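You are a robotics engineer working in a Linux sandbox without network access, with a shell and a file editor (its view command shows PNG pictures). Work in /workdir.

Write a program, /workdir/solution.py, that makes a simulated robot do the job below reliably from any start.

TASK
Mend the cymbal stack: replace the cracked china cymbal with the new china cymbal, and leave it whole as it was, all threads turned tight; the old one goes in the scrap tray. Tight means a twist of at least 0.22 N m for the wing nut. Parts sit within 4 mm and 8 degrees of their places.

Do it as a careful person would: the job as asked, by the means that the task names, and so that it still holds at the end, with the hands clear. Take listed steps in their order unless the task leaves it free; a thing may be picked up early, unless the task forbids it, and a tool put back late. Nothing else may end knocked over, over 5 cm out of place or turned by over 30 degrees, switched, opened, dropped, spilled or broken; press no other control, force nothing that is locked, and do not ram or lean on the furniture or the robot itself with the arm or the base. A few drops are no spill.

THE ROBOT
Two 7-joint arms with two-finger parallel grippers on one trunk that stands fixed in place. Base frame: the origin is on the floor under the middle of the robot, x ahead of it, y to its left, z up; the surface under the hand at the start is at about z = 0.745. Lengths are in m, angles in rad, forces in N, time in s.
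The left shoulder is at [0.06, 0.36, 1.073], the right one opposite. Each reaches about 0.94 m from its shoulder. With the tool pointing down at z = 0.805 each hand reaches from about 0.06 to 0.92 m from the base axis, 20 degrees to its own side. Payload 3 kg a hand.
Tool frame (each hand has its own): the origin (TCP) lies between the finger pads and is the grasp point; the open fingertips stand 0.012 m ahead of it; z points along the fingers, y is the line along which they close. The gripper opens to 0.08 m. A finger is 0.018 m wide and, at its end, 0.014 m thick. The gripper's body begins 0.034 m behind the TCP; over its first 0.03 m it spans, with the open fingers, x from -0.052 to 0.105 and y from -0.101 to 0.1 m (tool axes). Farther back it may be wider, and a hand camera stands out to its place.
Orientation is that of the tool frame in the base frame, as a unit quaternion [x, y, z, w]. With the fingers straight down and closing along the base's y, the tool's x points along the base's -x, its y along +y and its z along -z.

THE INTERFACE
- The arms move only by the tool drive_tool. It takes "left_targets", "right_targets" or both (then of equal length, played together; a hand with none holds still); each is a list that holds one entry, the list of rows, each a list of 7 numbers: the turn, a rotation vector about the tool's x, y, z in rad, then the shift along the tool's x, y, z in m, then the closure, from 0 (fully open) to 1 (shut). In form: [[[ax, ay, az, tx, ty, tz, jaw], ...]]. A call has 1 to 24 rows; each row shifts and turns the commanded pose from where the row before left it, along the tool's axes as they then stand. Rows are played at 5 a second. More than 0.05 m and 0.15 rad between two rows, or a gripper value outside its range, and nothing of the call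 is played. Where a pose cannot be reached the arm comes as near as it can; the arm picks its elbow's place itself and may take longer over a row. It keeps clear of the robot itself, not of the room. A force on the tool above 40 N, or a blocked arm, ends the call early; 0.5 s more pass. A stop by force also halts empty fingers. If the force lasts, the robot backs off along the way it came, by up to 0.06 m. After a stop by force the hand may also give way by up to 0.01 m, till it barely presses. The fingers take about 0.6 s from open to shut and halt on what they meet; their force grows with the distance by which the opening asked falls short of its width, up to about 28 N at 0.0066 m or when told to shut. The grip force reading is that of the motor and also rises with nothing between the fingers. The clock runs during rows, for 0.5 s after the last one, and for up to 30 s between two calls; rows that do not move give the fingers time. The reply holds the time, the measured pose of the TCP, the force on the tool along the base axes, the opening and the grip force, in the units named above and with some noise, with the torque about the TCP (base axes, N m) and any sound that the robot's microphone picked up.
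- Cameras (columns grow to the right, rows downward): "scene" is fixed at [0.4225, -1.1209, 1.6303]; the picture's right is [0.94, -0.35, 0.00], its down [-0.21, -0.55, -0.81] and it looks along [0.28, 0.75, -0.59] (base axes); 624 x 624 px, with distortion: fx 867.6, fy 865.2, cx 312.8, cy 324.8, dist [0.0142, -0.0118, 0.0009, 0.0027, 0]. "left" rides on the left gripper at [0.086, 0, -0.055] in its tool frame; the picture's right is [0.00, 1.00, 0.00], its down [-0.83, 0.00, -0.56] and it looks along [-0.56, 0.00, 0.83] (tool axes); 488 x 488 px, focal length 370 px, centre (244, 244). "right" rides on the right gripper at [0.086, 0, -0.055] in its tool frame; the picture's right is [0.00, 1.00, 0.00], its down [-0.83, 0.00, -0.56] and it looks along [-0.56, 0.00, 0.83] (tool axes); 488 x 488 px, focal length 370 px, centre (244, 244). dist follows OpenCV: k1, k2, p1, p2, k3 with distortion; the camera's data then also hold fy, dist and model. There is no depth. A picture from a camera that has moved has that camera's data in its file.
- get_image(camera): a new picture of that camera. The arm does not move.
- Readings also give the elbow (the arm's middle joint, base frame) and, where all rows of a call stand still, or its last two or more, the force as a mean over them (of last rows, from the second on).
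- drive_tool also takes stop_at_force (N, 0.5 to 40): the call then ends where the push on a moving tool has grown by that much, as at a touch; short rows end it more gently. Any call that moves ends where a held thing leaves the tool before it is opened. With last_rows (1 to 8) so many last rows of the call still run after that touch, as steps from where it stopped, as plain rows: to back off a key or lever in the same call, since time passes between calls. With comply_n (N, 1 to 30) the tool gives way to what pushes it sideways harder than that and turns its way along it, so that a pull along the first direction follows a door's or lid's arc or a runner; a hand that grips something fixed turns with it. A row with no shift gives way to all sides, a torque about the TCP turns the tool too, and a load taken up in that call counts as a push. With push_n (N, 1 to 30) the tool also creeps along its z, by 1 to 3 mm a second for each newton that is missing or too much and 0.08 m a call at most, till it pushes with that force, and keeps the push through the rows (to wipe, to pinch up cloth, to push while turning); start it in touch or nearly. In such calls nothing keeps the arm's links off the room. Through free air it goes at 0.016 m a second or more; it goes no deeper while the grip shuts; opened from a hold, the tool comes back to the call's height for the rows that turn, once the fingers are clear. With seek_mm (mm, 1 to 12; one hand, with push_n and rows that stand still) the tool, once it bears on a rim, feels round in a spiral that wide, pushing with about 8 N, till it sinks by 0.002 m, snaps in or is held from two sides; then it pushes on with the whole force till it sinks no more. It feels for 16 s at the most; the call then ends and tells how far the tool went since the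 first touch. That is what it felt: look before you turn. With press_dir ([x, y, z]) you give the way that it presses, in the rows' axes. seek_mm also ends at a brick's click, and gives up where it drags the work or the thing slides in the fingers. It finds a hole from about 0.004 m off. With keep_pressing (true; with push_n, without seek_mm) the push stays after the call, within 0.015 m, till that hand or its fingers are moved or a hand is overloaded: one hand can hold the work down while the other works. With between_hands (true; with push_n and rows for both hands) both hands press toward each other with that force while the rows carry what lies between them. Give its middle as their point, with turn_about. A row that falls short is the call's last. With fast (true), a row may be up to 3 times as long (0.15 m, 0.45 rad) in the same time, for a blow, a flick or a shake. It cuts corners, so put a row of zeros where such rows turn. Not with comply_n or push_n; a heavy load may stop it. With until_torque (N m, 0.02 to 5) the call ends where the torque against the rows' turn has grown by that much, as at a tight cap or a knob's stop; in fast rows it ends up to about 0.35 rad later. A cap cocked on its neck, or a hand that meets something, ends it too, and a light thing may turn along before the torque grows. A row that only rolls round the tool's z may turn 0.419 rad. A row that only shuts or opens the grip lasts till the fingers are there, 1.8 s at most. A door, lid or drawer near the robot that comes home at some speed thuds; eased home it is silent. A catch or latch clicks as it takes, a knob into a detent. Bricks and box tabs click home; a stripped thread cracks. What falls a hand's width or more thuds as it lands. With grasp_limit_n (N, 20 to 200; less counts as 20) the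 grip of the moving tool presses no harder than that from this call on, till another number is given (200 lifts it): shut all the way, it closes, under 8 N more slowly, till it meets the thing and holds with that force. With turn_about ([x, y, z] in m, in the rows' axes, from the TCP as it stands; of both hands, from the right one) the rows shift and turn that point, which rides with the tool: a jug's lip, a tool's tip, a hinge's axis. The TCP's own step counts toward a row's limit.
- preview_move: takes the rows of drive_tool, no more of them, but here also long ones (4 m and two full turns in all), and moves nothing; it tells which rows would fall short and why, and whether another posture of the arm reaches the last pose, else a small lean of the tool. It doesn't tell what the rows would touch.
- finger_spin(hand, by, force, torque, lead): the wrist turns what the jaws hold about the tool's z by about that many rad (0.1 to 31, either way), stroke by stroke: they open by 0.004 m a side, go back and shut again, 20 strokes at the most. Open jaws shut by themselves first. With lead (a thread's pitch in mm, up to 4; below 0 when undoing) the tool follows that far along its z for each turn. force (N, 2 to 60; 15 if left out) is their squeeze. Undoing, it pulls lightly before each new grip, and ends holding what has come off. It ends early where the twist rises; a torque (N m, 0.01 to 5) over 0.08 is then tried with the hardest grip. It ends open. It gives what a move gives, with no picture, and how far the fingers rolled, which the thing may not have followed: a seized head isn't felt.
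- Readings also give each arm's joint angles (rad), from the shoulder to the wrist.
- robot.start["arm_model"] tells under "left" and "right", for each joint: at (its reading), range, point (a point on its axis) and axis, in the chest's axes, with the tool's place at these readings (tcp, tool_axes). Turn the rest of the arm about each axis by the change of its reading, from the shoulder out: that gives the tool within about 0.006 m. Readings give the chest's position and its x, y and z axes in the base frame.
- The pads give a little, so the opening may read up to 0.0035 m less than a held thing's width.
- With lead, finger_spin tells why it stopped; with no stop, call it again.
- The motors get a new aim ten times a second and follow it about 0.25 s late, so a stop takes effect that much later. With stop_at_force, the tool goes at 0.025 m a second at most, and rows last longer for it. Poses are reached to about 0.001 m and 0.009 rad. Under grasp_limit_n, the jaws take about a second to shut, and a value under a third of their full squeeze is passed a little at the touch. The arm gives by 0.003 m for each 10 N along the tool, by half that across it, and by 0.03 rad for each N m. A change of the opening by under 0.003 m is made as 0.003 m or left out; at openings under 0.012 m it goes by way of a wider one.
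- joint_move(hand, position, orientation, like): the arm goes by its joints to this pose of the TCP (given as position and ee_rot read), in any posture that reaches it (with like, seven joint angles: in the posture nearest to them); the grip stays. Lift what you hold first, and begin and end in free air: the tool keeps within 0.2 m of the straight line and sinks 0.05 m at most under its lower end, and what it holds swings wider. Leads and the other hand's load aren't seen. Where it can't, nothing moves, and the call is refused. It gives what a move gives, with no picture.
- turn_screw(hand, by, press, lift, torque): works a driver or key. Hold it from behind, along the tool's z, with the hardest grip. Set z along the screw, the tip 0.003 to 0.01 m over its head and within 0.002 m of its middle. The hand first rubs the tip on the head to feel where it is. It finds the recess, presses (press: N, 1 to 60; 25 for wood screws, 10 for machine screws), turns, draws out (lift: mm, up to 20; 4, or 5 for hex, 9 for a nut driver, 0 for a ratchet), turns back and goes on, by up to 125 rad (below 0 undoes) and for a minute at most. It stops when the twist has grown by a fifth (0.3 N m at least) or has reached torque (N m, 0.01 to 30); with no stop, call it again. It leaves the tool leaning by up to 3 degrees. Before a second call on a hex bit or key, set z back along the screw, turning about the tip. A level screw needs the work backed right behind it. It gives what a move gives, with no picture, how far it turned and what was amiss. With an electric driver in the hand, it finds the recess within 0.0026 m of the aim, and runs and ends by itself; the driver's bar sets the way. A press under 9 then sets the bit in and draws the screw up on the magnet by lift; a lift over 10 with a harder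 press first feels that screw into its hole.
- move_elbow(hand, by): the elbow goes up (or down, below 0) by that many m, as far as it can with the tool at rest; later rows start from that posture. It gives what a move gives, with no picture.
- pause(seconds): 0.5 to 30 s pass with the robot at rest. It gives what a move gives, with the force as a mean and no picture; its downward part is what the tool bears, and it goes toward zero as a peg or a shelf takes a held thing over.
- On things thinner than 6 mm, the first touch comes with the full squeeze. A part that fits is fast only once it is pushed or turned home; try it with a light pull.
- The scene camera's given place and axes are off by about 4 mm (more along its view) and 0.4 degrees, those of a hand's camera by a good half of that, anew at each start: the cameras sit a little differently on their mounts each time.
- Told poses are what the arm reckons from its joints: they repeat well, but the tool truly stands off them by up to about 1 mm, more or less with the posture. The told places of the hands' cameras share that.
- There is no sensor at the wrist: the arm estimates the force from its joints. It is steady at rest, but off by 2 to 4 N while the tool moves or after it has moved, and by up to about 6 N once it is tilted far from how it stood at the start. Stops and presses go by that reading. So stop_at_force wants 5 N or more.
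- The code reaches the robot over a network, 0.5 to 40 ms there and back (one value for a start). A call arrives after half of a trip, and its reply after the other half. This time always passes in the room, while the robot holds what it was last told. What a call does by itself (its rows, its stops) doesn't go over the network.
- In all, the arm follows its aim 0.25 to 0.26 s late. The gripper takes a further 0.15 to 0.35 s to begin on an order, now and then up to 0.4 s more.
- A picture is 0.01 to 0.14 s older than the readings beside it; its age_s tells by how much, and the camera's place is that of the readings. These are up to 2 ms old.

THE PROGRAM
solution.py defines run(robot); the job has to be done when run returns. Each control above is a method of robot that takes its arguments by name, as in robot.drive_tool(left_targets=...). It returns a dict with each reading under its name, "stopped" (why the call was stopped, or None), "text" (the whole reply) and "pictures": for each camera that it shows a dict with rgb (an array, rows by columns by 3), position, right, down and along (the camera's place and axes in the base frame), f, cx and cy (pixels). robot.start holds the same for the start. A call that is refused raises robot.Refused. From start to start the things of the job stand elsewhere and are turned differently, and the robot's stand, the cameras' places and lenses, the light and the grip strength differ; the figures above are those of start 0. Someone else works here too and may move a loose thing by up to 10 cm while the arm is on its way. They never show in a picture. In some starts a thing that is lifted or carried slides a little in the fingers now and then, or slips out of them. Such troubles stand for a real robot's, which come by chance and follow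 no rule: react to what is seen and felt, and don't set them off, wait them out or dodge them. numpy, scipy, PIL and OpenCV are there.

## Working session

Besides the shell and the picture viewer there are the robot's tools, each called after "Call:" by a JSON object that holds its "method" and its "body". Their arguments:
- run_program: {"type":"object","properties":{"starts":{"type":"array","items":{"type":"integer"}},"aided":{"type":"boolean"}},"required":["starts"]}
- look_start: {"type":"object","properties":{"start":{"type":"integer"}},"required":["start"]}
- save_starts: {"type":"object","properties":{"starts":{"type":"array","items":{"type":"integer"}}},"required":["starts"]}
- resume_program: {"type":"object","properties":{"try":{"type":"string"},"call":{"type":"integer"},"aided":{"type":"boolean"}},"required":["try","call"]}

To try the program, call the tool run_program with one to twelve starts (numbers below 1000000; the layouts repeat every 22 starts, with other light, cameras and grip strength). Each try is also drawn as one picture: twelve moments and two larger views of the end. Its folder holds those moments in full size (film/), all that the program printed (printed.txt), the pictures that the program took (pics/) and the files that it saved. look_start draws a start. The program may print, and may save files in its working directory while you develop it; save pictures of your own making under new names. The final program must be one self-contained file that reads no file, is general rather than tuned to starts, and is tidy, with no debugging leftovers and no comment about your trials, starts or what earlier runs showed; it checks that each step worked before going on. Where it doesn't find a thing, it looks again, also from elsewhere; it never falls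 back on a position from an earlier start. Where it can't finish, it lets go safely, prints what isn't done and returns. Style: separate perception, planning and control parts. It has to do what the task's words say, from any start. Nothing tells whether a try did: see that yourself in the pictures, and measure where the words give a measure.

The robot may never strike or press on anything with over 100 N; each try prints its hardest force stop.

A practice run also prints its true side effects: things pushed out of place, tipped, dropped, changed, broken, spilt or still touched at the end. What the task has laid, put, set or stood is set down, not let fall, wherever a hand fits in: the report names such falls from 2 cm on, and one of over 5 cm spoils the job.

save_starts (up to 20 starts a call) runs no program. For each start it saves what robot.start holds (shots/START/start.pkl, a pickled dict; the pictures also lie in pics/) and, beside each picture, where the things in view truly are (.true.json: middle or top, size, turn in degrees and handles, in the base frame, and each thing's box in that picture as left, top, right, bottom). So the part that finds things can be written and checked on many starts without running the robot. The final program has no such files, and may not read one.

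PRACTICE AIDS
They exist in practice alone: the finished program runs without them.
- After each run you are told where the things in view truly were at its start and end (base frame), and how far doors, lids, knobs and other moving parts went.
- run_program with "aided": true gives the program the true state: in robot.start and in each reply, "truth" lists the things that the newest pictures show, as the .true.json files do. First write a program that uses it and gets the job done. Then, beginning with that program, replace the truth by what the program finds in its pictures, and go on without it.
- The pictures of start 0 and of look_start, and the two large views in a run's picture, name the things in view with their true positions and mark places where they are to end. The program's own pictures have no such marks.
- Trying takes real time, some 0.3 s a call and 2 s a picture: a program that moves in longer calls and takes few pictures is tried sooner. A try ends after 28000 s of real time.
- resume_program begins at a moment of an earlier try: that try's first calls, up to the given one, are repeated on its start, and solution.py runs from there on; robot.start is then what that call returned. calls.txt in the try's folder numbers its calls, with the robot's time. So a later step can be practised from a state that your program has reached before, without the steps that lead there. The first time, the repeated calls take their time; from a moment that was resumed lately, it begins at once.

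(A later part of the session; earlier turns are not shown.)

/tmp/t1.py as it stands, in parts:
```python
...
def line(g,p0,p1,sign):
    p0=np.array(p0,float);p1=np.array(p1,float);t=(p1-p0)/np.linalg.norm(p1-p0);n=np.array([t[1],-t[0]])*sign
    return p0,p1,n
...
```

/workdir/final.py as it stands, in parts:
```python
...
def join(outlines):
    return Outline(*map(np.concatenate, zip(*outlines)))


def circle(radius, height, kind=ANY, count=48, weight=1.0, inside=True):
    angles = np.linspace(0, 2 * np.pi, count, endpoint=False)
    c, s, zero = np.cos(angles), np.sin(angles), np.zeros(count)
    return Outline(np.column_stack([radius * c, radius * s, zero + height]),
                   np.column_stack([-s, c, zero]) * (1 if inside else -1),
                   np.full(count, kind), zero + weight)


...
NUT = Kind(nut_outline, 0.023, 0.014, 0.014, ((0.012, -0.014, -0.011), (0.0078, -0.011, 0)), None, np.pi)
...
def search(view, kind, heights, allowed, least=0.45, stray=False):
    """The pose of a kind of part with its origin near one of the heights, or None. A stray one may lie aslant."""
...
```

Call:
{"method": "run_program", "body": {"starts": [100,101,102,103,104,105,106,107]}}

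```text
start 100: the program ran to its end; ended at 745 s after 534 calls; force stops 0; side effects: none; picture: runs/027_start100/film.png
truly, at the start (base frame, m): cymbal felt middle [0.785, 0.095, 0.845], turned -90.0 degrees; new china cymbal middle [0.81, -0.15, 0.796], turned -90.0 degrees; small bell cymbal middle [0.785, 0.095, 0.823], turned -90.0 degrees; wing nut middle [0.785, 0.095, 0.865], turned -90.0 degrees; cracked china cymbal middle [0.785, 0.095, 0.801], turned -90.0 degrees; scrap top [0.865, -0.377, 0.758], turned -90.0 degrees; table cymbal stand middle [0.785, 0.095, 0.81], turned -90.0 degrees; yellow band t-shirt middle [0.962, 0.358, 0.78], its own corners (two of the hem, then the upper outer ends) [[1.004, 0.385, 0.746], [0.964, 0.348, 0.746], [0.849, 0.385, 0.746], [0.932, 0.394, 0.746]], the middle of its top edge [0.93, 0.379, 0.803], 16% lying open
truly, at the end (base frame, m): cymbal felt middle [0.786, 0.094, 0.844], turned -84.0 degrees; new china cymbal middle [0.787, 0.095, 0.799], turned -93.0 degrees; small bell cymbal middle [0.787, 0.094, 0.822], turned -93.0 degrees; wing nut middle [0.786, 0.095, 0.864], turned -125.0 degrees; cracked china cymbal middle [0.866, -0.377, 0.773], turned -135.0 degrees; scrap top [0.865, -0.377, 0.758], turned -90.0 degrees; scrap tray middle [0.865, -0.377, 0.766], turned -90.0 degrees; table cymbal stand middle [0.786, 0.095, 0.81], turned -92.0 degrees; cymbal kit board middle [0.85, -0.15, 0.783], turned -90.0 degrees; yellow band t-shirt middle [0.962, 0.358, 0.78], its own corners (two of the hem, then the upper outer ends) [[1.004, 0.385, 0.746], [0.964, 0.348, 0.746], [0.849, 0.385, 0.746], [0.932, 0.394, 0.746]], the middle of its top edge [0.93, 0.379, 0.803],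 16% lying open
The stack is mended and the cracked china lies in the scrap tray.
calls 534 sim 744.9 real 1460 twist 0.50 after 83 deg

start 101: the program ran to its end; ended at 739 s after 524 calls; force stops 0; side effects: none; picture: runs/027_start101/film.png
truly, at the start (base frame, m): cymbal felt middle [0.785, 0.095, 0.845], turned -90.0 degrees; new china cymbal middle [0.81, -0.15, 0.796], turned -90.0 degrees; small bell cymbal middle [0.785, 0.095, 0.823], turned -90.0 degrees; wing nut middle [0.785, 0.095, 0.865], turned -90.0 degrees; cracked china cymbal middle [0.785, 0.095, 0.801], turned -90.0 degrees; scrap top [0.865, -0.377, 0.758], turned -90.0 degrees; table cymbal stand middle [0.785, 0.095, 0.81], turned -90.0 degrees; yellow band t-shirt middle [0.962, 0.358, 0.78], its own corners (two of the hem, then the upper outer ends) [[1.004, 0.384, 0.746], [0.964, 0.347, 0.746], [0.849, 0.385, 0.746], [0.932, 0.394, 0.746]], the middle of its top edge [0.93, 0.379, 0.803], 16% lying open; cymbal kit board middle [0.85, -0.15, 0.783], turned -90.0 degrees
truly, at the end (base frame, m): cymbal felt middle [0.786, 0.095, 0.844], turned -92.0 degrees; new china cymbal middle [0.787, 0.095, 0.8], turned -93.0 degrees; small bell cymbal middle [0.787, 0.095, 0.822], turned -93.0 degrees; wing nut middle [0.786, 0.095, 0.864], turned -116.0 degrees; cracked china cymbal middle [0.865, -0.379, 0.773], turned -136.0 degrees; scrap top [0.865, -0.377, 0.758], turned -90.0 degrees; scrap tray middle [0.865, -0.377, 0.766], turned -90.0 degrees; table cymbal stand middle [0.786, 0.095, 0.81], turned -92.0 degrees; cymbal kit board middle [0.85, -0.15, 0.783], turned -90.0 degrees; yellow band t-shirt middle [0.962, 0.358, 0.78], its own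 corners (two of the hem, then the upper outer ends) [[1.004, 0.384, 0.746], [0.964, 0.347, 0.746], [0.849, 0.385, 0.746], [0.932, 0.394, 0.746]], the middle of its top edge [0.93, 0.379, 0.803], 16% lying open
The stack is mended and the cracked china lies in the scrap tray.
calls 524 sim 739.2 real 1502 twist 0.62 after 72 deg

start 102: the program ran to its end; ended at 898 s after 691 calls; force stops 0; side effects: none; picture: runs/027_start102/film.png
truly, at the start (base frame, m): cymbal felt middle [0.785, 0.195, 0.845], turned -90.0 degrees; new china cymbal middle [0.81, -0.05, 0.796], turned -90.0 degrees; small bell cymbal middle [0.785, 0.195, 0.823], turned -90.0 degrees; wing nut middle [0.785, 0.195, 0.865], turned -90.0 degrees; cracked china cymbal middle [0.785, 0.195, 0.801], turned -90.0 degrees; scrap top [0.865, -0.277, 0.758], turned -90.0 degrees; scrap tray middle [0.865, -0.277, 0.766], turned -90.0 degrees; table cymbal stand middle [0.785, 0.195, 0.81], turned -90.0 degrees; cymbal kit board middle [0.85, -0.05, 0.783], turned -90.0 degrees
truly, at the end (base frame, m): cymbal felt middle [0.786, 0.195, 0.844], turned -90.0 degrees; new china cymbal middle [0.787, 0.194, 0.799], turned -95.0 degrees; small bell cymbal middle [0.786, 0.193, 0.822], turned -91.0 degrees; wing nut middle [0.786, 0.194, 0.864], turned -153.0 degrees; cracked china cymbal middle [0.865, -0.279, 0.773], turned -137.0 degrees; scrap top [0.865, -0.278, 0.758], turned -90.0 degrees; table cymbal stand middle [0.786, 0.194, 0.81], turned -90.0 degrees; scrap tray middle [0.865, -0.278, 0.766], turned -90.0 degrees; yellow band t-shirt middle [0.962, 0.458, 0.78], its own corners (two of the hem, then the upper outer ends) [[1.004, 0.484, 0.746],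 [0.965, 0.447, 0.746], [0.849, 0.485, 0.746], [0.932, 0.494, 0.746]], the middle of its top edge [0.93, 0.479, 0.803], 16% lying open
The stack is mended and the cracked china lies in the scrap tray.
calls 691 sim 898.3 real 1988 twist 0.21 after 127 deg | twist -0.04 after 182 deg | twist 0.35 after 6 deg

start 103: the program ran to its end; ended at 724 s after 524 calls; force stops 0; side effects: none; picture: runs/027_start103/film.png
truly, at the start (base frame, m): cymbal felt middle [0.785, 0.095, 0.845], turned -90.0 degrees; new china cymbal middle [0.81, -0.15, 0.796], turned -90.0 degrees; small bell cymbal middle [0.785, 0.095, 0.823], turned -90.0 degrees; wing nut middle [0.785, 0.095, 0.865], turned -90.0 degrees; cracked china cymbal middle [0.785, 0.095, 0.801], turned -90.0 degrees; scrap top [0.865, -0.377, 0.758], turned -90.0 degrees; table cymbal stand middle [0.785, 0.095, 0.81], turned -90.0 degrees; cymbal kit board middle [0.85, -0.15, 0.783], turned -90.0 degrees
truly, at the end (base frame, m): cymbal felt middle [0.785, 0.094, 0.844], turned -90.0 degrees; new china cymbal middle [0.786, 0.094, 0.799], turned -90.0 degrees; small bell cymbal middle [0.785, 0.093, 0.822], turned -91.0 degrees; wing nut middle [0.784, 0.094, 0.864], turned -124.0 degrees; cracked china cymbal middle [0.865, -0.378, 0.773], turned -137.0 degrees; scrap top [0.865, -0.377, 0.758], turned -90.0 degrees; scrap tray middle [0.865, -0.377, 0.766], turned -90.0 degrees; table cymbal stand middle [0.784, 0.095, 0.81], turned -90.0 degrees; cymbal kit board middle [0.85, -0.15, 0.783], turned -90.0 degrees; yellow band t-shirt middle [0.962, 0.358, 0.78], its own corners (two of the hem, then the upper outer ends) [[1.004, 0.384, 0.746], [0.964, 0.347, 0.746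], [0.849, 0.385, 0.746], [0.932, 0.394, 0.746]], the middle of its top edge [0.93, 0.379, 0.803], 16% lying open
The stack is mended and the cracked china lies in the scrap tray.
calls 524 sim 723.7 real 1333 twist 0.38 after 31 deg

start 104: the program ran to its end; ended at 927 s after 703 calls; force stops 0; side effects: none; picture: runs/027_start104/film.png
truly, at the start (base frame, m): cymbal felt middle [0.785, 0.095, 0.845], turned -90.0 degrees; new china cymbal middle [0.81, -0.15, 0.796], turned -90.0 degrees; small bell cymbal middle [0.785, 0.095, 0.823], turned -90.0 degrees; wing nut middle [0.785, 0.095, 0.865], turned -90.0 degrees; cracked china cymbal middle [0.785, 0.095, 0.801], turned -90.0 degrees; scrap top [0.865, -0.377, 0.758], turned -90.0 degrees; table cymbal stand middle [0.785, 0.095, 0.81], turned -90.0 degrees; cymbal kit board middle [0.85, -0.15, 0.783], turned -90.0 degrees; scrap tray middle [0.865, -0.377, 0.766], turned -90.0 degrees
truly, at the end (base frame, m): cymbal felt middle [0.786, 0.094, 0.844], turned -93.0 degrees; new china cymbal middle [0.787, 0.095, 0.8], turned -94.0 degrees; small bell cymbal middle [0.787, 0.093, 0.822], turned -90.0 degrees; wing nut middle [0.786, 0.094, 0.864], turned -116.0 degrees; cracked china cymbal middle [0.866, -0.377, 0.773], turned -129.0 degrees; scrap top [0.865, -0.378, 0.758], turned -90.0 degrees; scrap tray middle [0.865, -0.378, 0.766], turned -90.0 degrees; table cymbal stand middle [0.786, 0.094, 0.81], turned -93.0 degrees; cymbal kit board middle [0.85, -0.151, 0.783], turned -90.0 degrees; yellow band t-shirt middle [0.962, 0.358, 0.78], its own corners (two of the hem, then the upper outer ends) [[1.004, 0.384, 0.746], [0.964, 0.347, 0.746], [0.849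, 0.385, 0.746], [0.932, 0.394, 0.746]], the middle of its top edge [0.93, 0.379, 0.803], 16% lying open
The stack is mended and the cracked china lies in the scrap tray.
calls 703 sim 927.1 real 2088 twist -0.21 after 244 deg | twist 0.73 after 100 deg

start 105: the program ran to its end; ended at 758 s after 553 calls; force stops 0; side effects: none; picture: runs/027_start105/film.png
truly, at the start (base frame, m): cymbal felt middle [0.785, 0.095, 0.845], turned -90.0 degrees; new china cymbal middle [0.81, -0.15, 0.796], turned -90.0 degrees; small bell cymbal middle [0.785, 0.095, 0.823], turned -90.0 degrees; wing nut middle [0.785, 0.095, 0.865], turned -90.0 degrees; cracked china cymbal middle [0.785, 0.095, 0.801], turned -90.0 degrees; scrap top [0.865, -0.377, 0.758], turned -90.0 degrees; table cymbal stand middle [0.785, 0.095, 0.81], turned -90.0 degrees; cymbal kit board middle [0.85, -0.15, 0.783], turned -90.0 degrees; scrap tray middle [0.865, -0.377, 0.766], turned -90.0 degrees
truly, at the end (base frame, m): cymbal felt middle [0.785, 0.094, 0.844], turned -89.0 degrees; new china cymbal middle [0.786, 0.093, 0.8], turned -94.0 degrees; small bell cymbal middle [0.785, 0.094, 0.822], turned -94.0 degrees; wing nut middle [0.786, 0.095, 0.864], turned -71.0 degrees; cracked china cymbal middle [0.866, -0.377, 0.773], turned -136.0 degrees; scrap top [0.865, -0.378, 0.758], turned -90.0 degrees; scrap tray middle [0.865, -0.378, 0.766], turned -90.0 degrees; table cymbal stand middle [0.786, 0.094, 0.81], turned -93.0 degrees; cymbal kit board middle [0.85, -0.15, 0.783], turned -90.0 degrees; yellow band t-shirt middle [0.962, 0.358, 0.78], its own corners (two of the hem, then the upper outer ends) [[1.004, 0.384, 0.746], [0.964, 0.347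, 0.746], [0.849, 0.385, 0.746], [0.932, 0.394, 0.746]], the middle of its top edge [0.93, 0.379, 0.803], 16% lying open
The stack is mended and the cracked china lies in the scrap tray.
calls 553 sim 758.1 real 1547 twist 0.49 after 114 deg

start 106: the program ran to its end; ended at 818 s after 596 calls; force stops 0; side effects: none; picture: runs/027_start106/film.png
truly, at the start (base frame, m): cymbal felt middle [0.785, 0.095, 0.845], turned -90.0 degrees; new china cymbal middle [0.81, -0.15, 0.796], turned -90.0 degrees; small bell cymbal middle [0.785, 0.095, 0.823], turned -90.0 degrees; wing nut middle [0.785, 0.095, 0.865], turned -90.0 degrees; cracked china cymbal middle [0.785, 0.095, 0.801], turned -90.0 degrees; scrap top [0.865, -0.377, 0.758], turned -90.0 degrees
truly, at the end (base frame, m): cymbal felt middle [0.784, 0.095, 0.844], turned -87.0 degrees; new china cymbal middle [0.785, 0.094, 0.8], turned -92.0 degrees; small bell cymbal middle [0.785, 0.095, 0.822], turned -92.0 degrees; wing nut middle [0.785, 0.095, 0.864], turned -137.0 degrees; cracked china cymbal middle [0.864, -0.376, 0.773], turned -136.0 degrees; scrap top [0.865, -0.377, 0.758], turned -90.0 degrees; scrap tray middle [0.865, -0.377, 0.766], turned -90.0 degrees; table cymbal stand middle [0.785, 0.095, 0.81], turned -91.0 degrees; cymbal kit board middle [0.85, -0.15, 0.783], turned -90.0 degrees; yellow band t-shirt middle [0.962, 0.358, 0.78], its own corners (two of the hem, then the upper outer ends) [[1.004, 0.384, 0.746], [0.964, 0.347, 0.746], [0.849, 0.385, 0.746], [0.932, 0.394, 0.746]], the middle of its top edge [0.93, 0.379, 0.803], 16% lying open
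The stack is mended and the cracked china lies in the scrap tray.
calls 596 sim 818.2 real 1534 slide5 | 176:middle felt does not come free | twist 0.26 after 66 deg | twist 0.42 after 38 deg

start 107: the program ran to its end; ended at 744 s after 525 calls; force stops 0; side effects: none; picture: runs/027_start107/film.png
truly, at the start (base frame, m): cymbal felt middle [0.785, 0.095, 0.845], turned -90.0 degrees; new china cymbal middle [0.81, -0.15, 0.796], turned -90.0 degrees; small bell cymbal middle [0.785, 0.095, 0.823], turned -90.0 degrees; wing nut middle [0.785, 0.095, 0.865], turned -90.0 degrees; cracked china cymbal middle [0.785, 0.095, 0.801], turned -90.0 degrees; scrap top [0.865, -0.377, 0.758], turned -90.0 degrees; table cymbal stand middle [0.785, 0.095, 0.81], turned -90.0 degrees
truly, at the end (base frame, m): cymbal felt middle [0.784, 0.094, 0.844], turned -91.0 degrees; new china cymbal middle [0.784, 0.093, 0.799], turned -91.0 degrees; small bell cymbal middle [0.784, 0.094, 0.822], turned -92.0 degrees; wing nut middle [0.785, 0.095, 0.864], turned -157.0 degrees; cracked china cymbal middle [0.864, -0.377, 0.773], turned -136.0 degrees; scrap top [0.865, -0.377, 0.758], turned -90.0 degrees; scrap tray middle [0.865, -0.377, 0.766], turned -90.0 degrees; table cymbal stand middle [0.785, 0.094, 0.81], turned -91.0 degrees; cymbal kit board middle [0.85, -0.15, 0.783], turned -90.0 degrees; yellow band t-shirt middle [0.962, 0.358, 0.78], its own corners (two of the hem, then the upper outer ends) [[1.004, 0.384, 0.746], [0.964, 0.347, 0.746], [0.849, 0.385, 0.746], [0.932, 0.394, 0.746]], the middle of its top edge [0.93, 0.379, 0.803], 16% lying open
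The stack is mended and the cracked china lies in the scrap tray.
calls 525 sim 743.6 real 1314 275:middle felt is not between fingers | twist 0.22 after 11 deg | twist 0.11 after 3 deg | twist 0.53 after 7 deg
```

```bash
cd /workdir; for s in 102 104; do echo == $s; awk '/>> put_on_nut/{f=1} f' runs/027_start$s/log.txt | awk '/>> thread_on/{f=1} f' | python3 -c "
import sys,re
row=[]
for l in sys.stdin:
    m=re.search(r'^\s*(\d+).*   l (\d+) \[([^]]*)\] y(\S+) F \[([^]]*)\] Mz (\S+) w (\S+) (\S+)(.*)',l)
    if m:
        z=m[3].split()[2]
        if m[2]=='3' or m[2]=='1' or int(m[2])>3: row.append('%s:y%s M%s w%.1f%s'%(m[1],m[4],m[6],float(m[7])*1000,'!' if 'stop' in m[9].replace('stop_at','') else ''))
    elif 'twist_nut' in l or 'fit rec' in l:
        print(' '.join(row));row=[]
        g=re.search(r'fit recognise \[([^]]*)\].*yaw (\S+) score (\S+)',l)
        print('   NUT',g[1],g[2],g[3]) if g else print('   TWIST')
print(' '.join(row))
" | cut -c1-1500 | tail -n 32; done
```

```text
== 102
   NUT 786.5 194.4 871.9 -59 0.66
419:y-1.48 M-0.17 w14.5 420:y-3.14 M0.01 w14.5 421:y-3.14 M0.01 w14.5 422:y-3.14 M0.0 w58.1 423:y0.00 M0.02 w58.1
   NUT 785.4 194.3 871.5 -154 0.66
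426:y-0.00 M-0.01 w14.5 427:y-3.14 M-0.06 w14.5 428:y-3.14 M-0.03 w58.4 429:y0.02 M0.04 w58.4
   NUT 785.7 194.3 870.7 27 0.65
434:y0.01 M0.16 w14.5 435:y-3.15 M-0.04 w14.5 436:y-3.14 M-0.01 w58.4 437:y0.01 M-0.14 w58.4
   NUT 785.8 194.2 870.2 -153 0.67
442:y0.01 M-0.15 w14.5 443:y-3.15 M0.07 w14.5 444:y-3.14 M0.09 w57.8 445:y0.00 M-0.12 w57.8
   NUT 785.3 194.1 869.8 27 0.65
448:y0.02 M-0.05 w14.5 449:y-3.15 M-0.07 w14.5 450:y-3.14 M-0.06 w57.8 451:y-0.01 M-0.11 w57.8
   NUT 785.4 193.8 869.2 -155 0.67
456:y-0.01 M-0.19 w14.5 457:y-0.87 M0.09 w14.5! 458:y-0.87 M0.12 w57.8
   NUT 785.8 194.6 868.9 156 0.63
463:y-0.87 M0.11 w14.5
   TWIST
464:y-0.87 M0.11 w14.5 466:y-0.92 M0.04 w14.5 468:y-0.99 M-0.05 w14.5 470:y-1.05 M-0.22 w14.5 472:y-1.11 M-0.24 w14.5 474:y-1.17 M-0.19 w14.5 476:y-1.23 M-0.15 w14.5 478:y-1.28 M-0.07 w14.5 480:y-1.35 M-0.19 w14.5 482:y-1.41 M-0.16 w14.5 484:y-1.47 M-0.07 w14.5 486:y-1.53 M0.01 w14.5 488:y-1.59 M-0.02 w14.5 490:y-1.65 M-0.14 w14.5 492:y-1.71 M-0.04 w14.5 494:y-1.76 M0.08 w14.5 496:y-1.83 M-0.02 w14.5 498:y-1.89 M-0.01 w14.5 500:y-1.95 M-0.08 w14.5 502:y-2.01 M-0.07 w14.5 504:y-2.07 M-0.07 w14.5 506:y-2.13 M-0.19 w14.5 508:y-2.19 M-0.21 w14.5 510:y-2.25 M-0.21 w14.5 512:y-2.31 M-0.17 w14.5 514:y-2.38 M-0.3 w14.5 516:y-2.43 M-0.07 w14.5 518:y-2.49 M-0.1 w14.5 520:y-2.55 M-0.12 w14.5 522:y-2.61 M-0.1 w14.5 524:y-2.67 M-0.05 w14.5 526:y-2.73 M0.01 w14.5 528:y-2.79 M0.05 w14.5 530:y-2.85 M-0.04 w14.5 532:y-2.91 M0.03 w14.5 534:y-2.97 M0.14 w14.5 536:y-3.03 M0.06 w14.5 538:y-3.09 M0.16 w14.5 539:y-3.09 M-0.05 w57.8 540:y0.05 M0.02 w57.8
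   NUT 785.6 194.  868.3 30 0.66
542:y0.05 M0.03 w14.5
   TWIST
543:y0.05 M0.04 w14.5 545:y-0.01 M-0.04 w14.5 547:y-0.07 M0.04 w14.5 549:y-0.13 M0.04 w14.5 551:y-0.19 M0.06 w14.5 553:y-0.24 M-0.04 w14.5 555:y-0.31 M-0.03 w14.5 557:y-0.37 M-0.15 w14.5 559:y-0.43 M-0.09 w14.5 561:y-0.49 M-0.04 w14.5 563:y-0.55 M-0.08 w14.5 565:y-0.61 M0.05 w14.5 567:y-0.66 M-0.04 w14.5 569:y-0.73 M-0.04 w14.5 571:y-0.79 M-0.03 w14.5 573:y-0.85 M0.07 w14.5 575:y-0.91 M0.09 w14.5 577:y-0.97 M-0.08 w14.5 579:y-1.03 M0.04 w14.5 581:y-1.09 M0.09 w14.5 583:y-1.15 M-0.02 w14.5 585:y-1.21 M-0.1 w14.5 587:y-1.26 M-0.01 w14.5 589:y-1.33 M0.03 w14.5 591:y-1.39 M0.16 w14.5 593:y-1.45 M0.06 w14.5 595:y-1.51 M-0.11 w14.5 597:y-1.56 M0.09 w14.5 599:y-1.63 M-0.13 w14.5 601:y-1.69 M-0.01 w14.5 603:y-1.74 M0.17 w14.5 605:y-1.81 M0.04 w14.5 607:y-1.87 M0.0 w14.5 609:y-1.92 M0.12 w14.5 611:y-2.00 M0.05 w14.5 613:y-2.04 M0.1 w14.5 615:y-2.11 M0.07 w14.5 617:y-2.17 M0.04 w14.5 619:y-2.23 M-0.12 w14.5 621:y-2.28 M0.03 w14.5 623:y-2.35 M-0.02 w14.5 625:y-2.41 M-0.15 w14.5 627:y-2.47 M-0.07 w14.5 629:y-2.53 M-0.06 w14.5 631:y-2.58 M-0.01 w14.5 633:y-2.65 M-0.11 w14.5 635:y-2.70 M-0.17 w14.5 637:y-2.77 M0.08 w14.5 639:y-2.83 M0.0 w14.5 641:y-2.88 M0.02 w14.5 643:y-2.95 M-0.03 w14.5 645:y-3.01 M-0.07 w14.5 647:y-3.06 M0.0 w14.5 649:y-3.13 M-0.07 w14.5 650:y-3.13 M-0.03 w57.8 651:y0.03 M-0.04 w57.8
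   NUT 785.4 194.  868.  -152 0.63
654:y0.03 M-0.05 w14.5 655:y-1.62 M0.07 w14.5 656:y-3.14 M0.02 w14.5 657:y-3.14 M-0.11 w57.8 658:y0.01 M0.05 w57.8
   NUT 785.4 194.  867.5 27 0.65
663:y0.01 M-0.02 w14.5 664:y-1.67 M-0.26 w14.5 665:y-3.14 M-0.04 w14.5 666:y-3.14 M0.13 w57.8 667:y0.01 M0.0 w57.8
   NUT 785.6 194.3 866.4 -152 0.65
670:y0.03 M0.03 w14.5 671:y-1.62 M-0.19 w14.5 672:y-3.14 M-0.08 w14.5 673:y-3.14 M-0.15 w57.4 674:y0.02 M0.06 w57.4
   NUT 785.3 194.  866.3 28 0.67
676:y0.01 M-0.06 w14.5 677:y-0.06 M-0.04 w14.9! 678:y-0.06 M-0.04 w58.1
   NUT 785.3 194.1 866.3 27 0.69
682:y0.03 M-0.03 w14.9
   TWIST
683:y0.03 M-0.04 w14.9 685:y-0.03 M-0.08 w14.5 687:y-0.08 M0.43 w14.9 688:y-0.09 M0.08 w57.8 689:y-0.09 M0.03 w57.8 690:y-0.09 M-0.16 w57.8
== 104
   NUT 784.8  95.5 873.6 -153 0.55
407:y0.00 M-0.18 w14.6 408:y-3.04 M0.12 w14.6! 409:y-3.04 M0.13 w58.0 410:y0.12 M0.24 w58.0
   NUT 784.7  95.5 872.9 33 0.56
414:y0.12 M0.08 w14.6 415:y-1.55 M-0.03 w14.6 416:y-3.15 M0.13 w14.6 417:y-3.15 M0.05 w58.2 418:y0.01 M0.1 w58.2
   NUT 784.6  95.5 872.6 -153 0.57
421:y0.01 M0.2 w14.6 422:y-3.15 M0.22 w14.6 423:y-3.15 M0.12 w58.5 424:y0.01 M0.02 w58.5
   NUT 784.8  95.4 871.8 27 0.56
429:y0.01 M0.07 w14.6 430:y-3.15 M0.06 w14.6 431:y-3.14 M0.0 w58.0 432:y0.01 M-0.03 w58.0
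   NUT 785.   95.4 871.1 -153 0.57
435:y0.00 M-0.07 w14.6 436:y-3.15 M0.07 w14.6 437:y-3.15 M0.04 w58.5 438:y0.02 M0.17 w58.5
   NUT 784.9  95.3 870.6 27 0.56
442:y0.01 M0.05 w14.6 443:y-3.15 M0.1 w14.6 444:y-3.15 M0.23 w58.0 445:y0.00 M0.18 w58.0
   NUT 785.   95.2 869.8 -155 0.58
449:y-0.00 M0.1 w14.6 450:y-3.14 M0.11 w14.6 451:y-3.14 M0.12 w58.2 452:y-0.00 M0.18 w58.2
   NUT 785.   95.3 869.2 26 0.58
454:y-0.01 M0.19 w14.6 455:y-3.14 M0.02 w14.6 456:y-3.14 M-0.04 w58.0 457:y0.01 M0.07 w58.0
   NUT 784.7  95.1 868.8 -153 0.55
462:y0.01 M0.04 w14.6 463:y-1.67 M-0.1 w14.6 464:y-2.03 M0.19 w14.6! 465:y-2.03 M0.2 w57.7 466:y1.13 M0.02 w57.7
   NUT 785.4  95.5 867.8 91 0.55
471:y1.13 M0.13 w14.6
   TWIST
472:y1.13 M0.13 w14.6 474:y1.07 M0.14 w14.6 476:y1.01 M0.17 w14.6 478:y0.95 M0.16 w14.6 480:y0.89 M0.07 w14.6 482:y0.83 M0.03 w14.6 484:y0.77 M0.09 w14.6 486:y0.71 M0.14 w14.6 488:y0.65 M0.13 w14.6 490:y0.59 M0.04 w14.6 492:y0.53 M0.01 w14.6 494:y0.47 M0.19 w14.6 496:y0.41 M-0.05 w14.6 498:y0.35 M0.08 w14.6 500:y0.29 M0.0 w14.6 502:y0.23 M0.06 w14.6 504:y0.17 M0.13 w14.6 506:y0.10 M-0.03 w14.6 508:y0.05 M0.02 w14.6 510:y-0.00 M0.14 w14.6 512:y-0.07 M0.0 w14.6 514:y-0.13 M0.06 w14.6 516:y-0.19 M0.16 w14.6 518:y-0.25 M-0.1 w14.6 520:y-0.31 M-0.16 w14.6 522:y-0.37 M0.03 w14.6 524:y-0.43 M-0.14 w14.6 526:y-0.49 M-0.03 w14.6 528:y-0.56 M0.05 w14.6 530:y-0.61 M0.0 w14.6 532:y-0.67 M0.07 w14.6 534:y-0.73 M0.06 w14.6 536:y-0.79 M0.03 w14.6 538:y-0.86 M0.07 w14.6 540:y-0.91 M0.01 w14.6 542:y-0.96 M0.04 w14.6 544:y-1.03 M0.17 w14.6 546:y-1.09 M-0.05 w14.6 548:y-1.15 M-0.04 w14.6 550:y-1.21 M0.06 w14.6 552:y-1.27 M0.12 w14.6 554:y-1.33 M0.28 w14.6 556:y-1.39 M0.02 w14.6 558:y-1.44 M0.1 w14.6 560:y-1.52 M0.18 w14.6 562:y-1.57 M0.07 w14.6 564:y-1.63 M0.2 w14.6 566:y-1.69 M0.21 w14.6 568:y-1.75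 M0.11 w14.6 570:y-1.81 M0.1 w14.6 572:y-1.87 M0.13 w14.6 574:y-1.93 M0.1 w14.6 576:y-1.99 M0.11 w14.6 578:y-2.05 M0.07 w14.6 580:y-2.11 M0.06 w14.6 582:y-2.17 M0.12 w14.6 584:y-2.23 M-0.07 w14.6 586:y-2.29 M0.07 w14.6 588:y-2.35 M-0.01 w14.6 590:y-2.41 M0.0 w14.6 592:y-2.48 M0.21 w14.6 594:y-2.53 M0.0 w14.6 596:y-2.58 M-0.02 w14.6 598:y-2.66 M0.11 w14.6 600:y-2.71 M0.26 w14.6 602:y-2.77 M0.01 w14.6 
   NUT 785.1  95.1 867.2 -152 0.54
618:y0.02 M0.01 w14.6 619:y-1.64 M0.12 w14.6 620:y-3.14 M0.03 w14.6 621:y-3.14 M0.07 w58.2 622:y0.01 M0.05 w58.2
   NUT 784.6  95.  866.9 28 0.55
627:y0.04 M0.2 w14.6 628:y-1.62 M-0.06 w14.6 629:y-3.14 M0.06 w14.6 630:y-3.14 M0.11 w57.7 631:y0.00 M0.12 w57.7
   NUT 784.5  95.1 866.3 -150 0.59
634:y0.06 M0.1 w14.6 635:y-0.95 M0.23 w14.6! 636:y-0.95 M0.3 w57.7
   NUT 785.4  95.  865.9 156 0.64
640:y-0.86 M0.2 w14.6
   TWIST
641:y-0.86 M0.23 w14.6 643:y-0.92 M0.16 w14.6 645:y-0.98 M0.04 w14.6 647:y-1.05 M0.23 w14.6 649:y-1.10 M0.2 w14.6 651:y-1.17 M0.22 w14.6 653:y-1.22 M0.3 w14.6 655:y-1.29 M0.31 w14.6 657:y-1.34 M0.22 w14.6 659:y-1.40 M0.2 w14.6 661:y-1.46 M0.05 w14.6 663:y-1.53 M0.19 w14.6 665:y-1.58 M0.29 w14.6 667:y-1.64 M0.28 w14.6 669:y-1.70 M0.11 w14.6 671:y-1.77 M0.27 w14.6 673:y-1.82 M0.29 w14.6 675:y-1.88 M0.3 w14.6 677:y-1.95 M0.39 w14.6 679:y-2.00 M0.24 w14.6 681:y-2.07 M0.18 w14.6 683:y-2.12 M0.44 w14.8 685:y-2.19 M0.35 w14.8 687:y-2.24 M0.27 w14.6 689:y-2.30 M0.29 w14.8 691:y-2.37 M0.25 w14.6 693:y-2.41 M0.55 w15.1 695:y-2.49 M0.47 w14.8 697:y-2.55 M0.4 w14.6 699:y-2.59 M0.87 w15.1 700:y-2.61 M0.14 w57.7 701:y-2.61 M0.12 w57.7 702:y-2.61 M0.05 w57.7
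```

```bash
cd /workdir && cat > twists.py <<'E'
import glob,re,sys,numpy as np
import matplotlib;matplotlib.use('Agg');import matplotlib.pyplot as plt
ds=[d for d in sorted(sum([glob.glob(a) for a in sys.argv[1:]],[])) if 'twist_nut' in open(d+'/log.txt').read()]
fig,ax=plt.subplots((len(ds)+3)//4,4,figsize=(18,2.1*((len(ds)+3)//4)),squeeze=False)
for d,a in zip(ds,ax.flat):
    L=open(d+'/log.txt').read();L=L[L.rindex('>> thread_on'):].split('\n')
    cum=0;y0=None;closed=False;P=[];O=[];tw=False
    for l in L:
        if 'twist_nut' in l: tw=True
        m=re.search(r'^\s*(\d+).*   l (\d+) \[([^]]*)\] y(\S+) F \[([^]]*)\] Mz (\S+) w (\S+) (\S+)(.*)',l)
        if not m: continue
        y,M,w=float(m[4]),float(m[6]),float(m[7])*1000
        if w<20:
            if closed: cum+=y0-y
            closed=True;y0=y
            if not tw or m[2]=='3': P.append((cum,M,w,tw))
        else:
            if closed: O.append((cum,M))
            closed=False;tw=False
    P=np.array(P);O=np.array(O);x=np.degrees(P[:,0]-cum);k=x>-300
    a.plot(x[k],P[k,1],'b.-',lw=.5,ms=3);a.plot(x[k],(P[k,2]-np.min(P[:,2])),'g-',lw=.8);xo=np.degrees(O[:,0]-cum);a.plot(xo[xo>-300],O[xo>-300,1],'ro',ms=4)
    a.set_title(d[5:]+' total %.0f'%np.degrees(cum),fontsize=9);a.set_xlim(-300,8);a.set_ylim(-.35,1.05);a.grid()
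plt.tight_layout();plt.savefig('m1.png',dpi=80)
E
python3 twists.py 'runs/025*' 'runs/026*' 'runs/027*'
```

```text
Traceback (most recent call last):
  File "/workdir/twists.py", line 2, in <module>
    import matplotlib;matplotlib.use('Agg');import matplotlib.pyplot as plt
    ^^^^^^^^^^^^^^^^^
ModuleNotFoundError: No module named 'matplotlib'
```

View /workdir/m1.png

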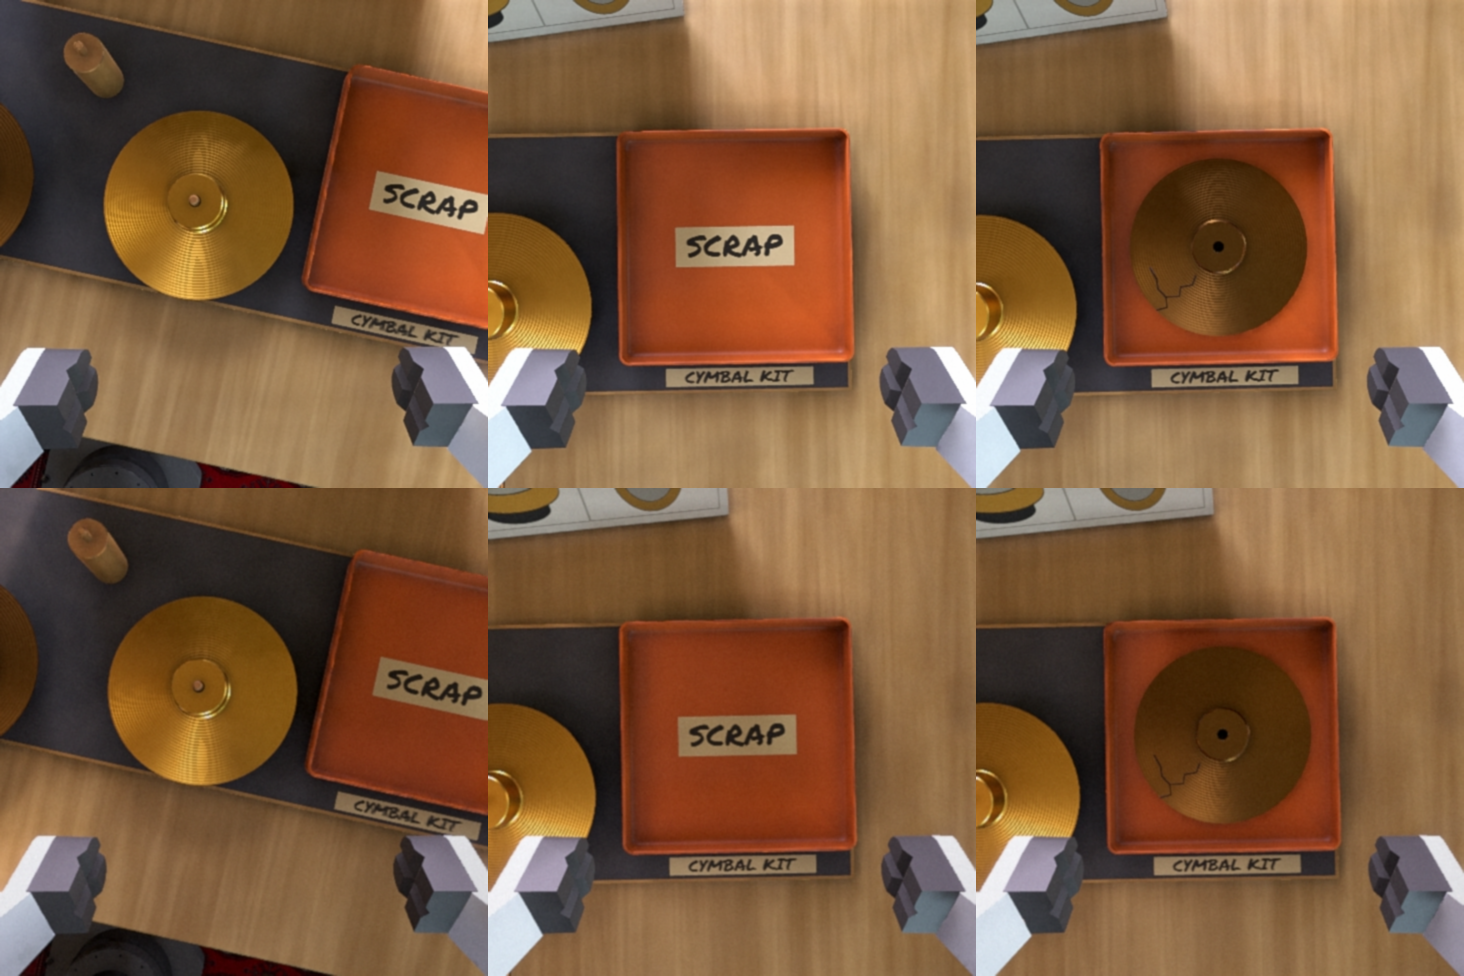

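```bash
cd /workdir && cat > twists.py <<'E'
import glob,re,sys,numpy as np,cv2
ds=[d for d in sorted(sum([glob.glob(a) for a in sys.argv[1:]],[])) if 'twist_nut' in open(d+'/log.txt').read()]
W,H=370,190;im=np.full((H*((len(ds)+3)//4),W*4,3),255,np.uint8)
for i,d in enumerate(ds):
    L=open(d+'/log.txt').read();L=L[L.rindex('>> thread_on'):].split('\n')
    cum=0;y0=None;closed=False;P=[];O=[];tw=False
    for l in L:
        if 'twist_nut' in l: tw=True
        m=re.search(r'^\s*(\d+).*   l (\d+) \[([^]]*)\] y(\S+) F \[([^]]*)\] Mz (\S+) w (\S+) (\S+)(.*)',l)
        if not m: continue
        y,M,w=float(m[4]),float(m[6]),float(m[7])*1000
        if w<20:
            if closed: cum+=y0-y
            closed=True;y0=y
            if not tw or m[2]=='3': P.append((cum,M,w,tw))
        else:
            if closed: O.append((cum,M))
            closed=False;tw=False
    P=np.array(P);O=np.array(O)
    ox,oy=(i%4)*W,(i//4)*H
    f=lambda c,v:(int(ox+W-15+max(np.degrees(c-cum),-290)*1.2),int(oy+H-(v+.35)/1.4*H))
    for v in (0,.22,.5): cv2.line(im,f(-99,v),f(cum,v),(200,200,200),1)
    for a in (0,90,180,270): cv2.line(im,f(cum-np.radians(a),-.3),f(cum-np.radians(a),1),(225,225,225),1)
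    P=P[np.degrees(P[:,0]-cum)>-290]
    cv2.polylines(im,[np.array([f(c,w-np.median(P[:,2])) for c,M,w,t in P])],False,(0,170,0),1)
    cv2.polylines(im,[np.array([f(c,M) for c,M,w,t in P])],False,(255,0,0),1)
    for c,M,w,t in P: cv2.circle(im,f(c,M),2,(255,0,0),-1)
    for c,M in O:
        if np.degrees(c-cum)>-290: cv2.circle(im,f(c,M),4,(0,0,255),-1)
    cv2.putText(im,d[5:]+' total %.0f'%np.degrees(cum),(ox+5,oy+15),0,.5,(0,0,0),1)
cv2.imwrite('tw1.png',im)
E
python3 twists.py 'runs/025*' 'runs/026*' 'runs/027*'
```

```text
(no output)
```

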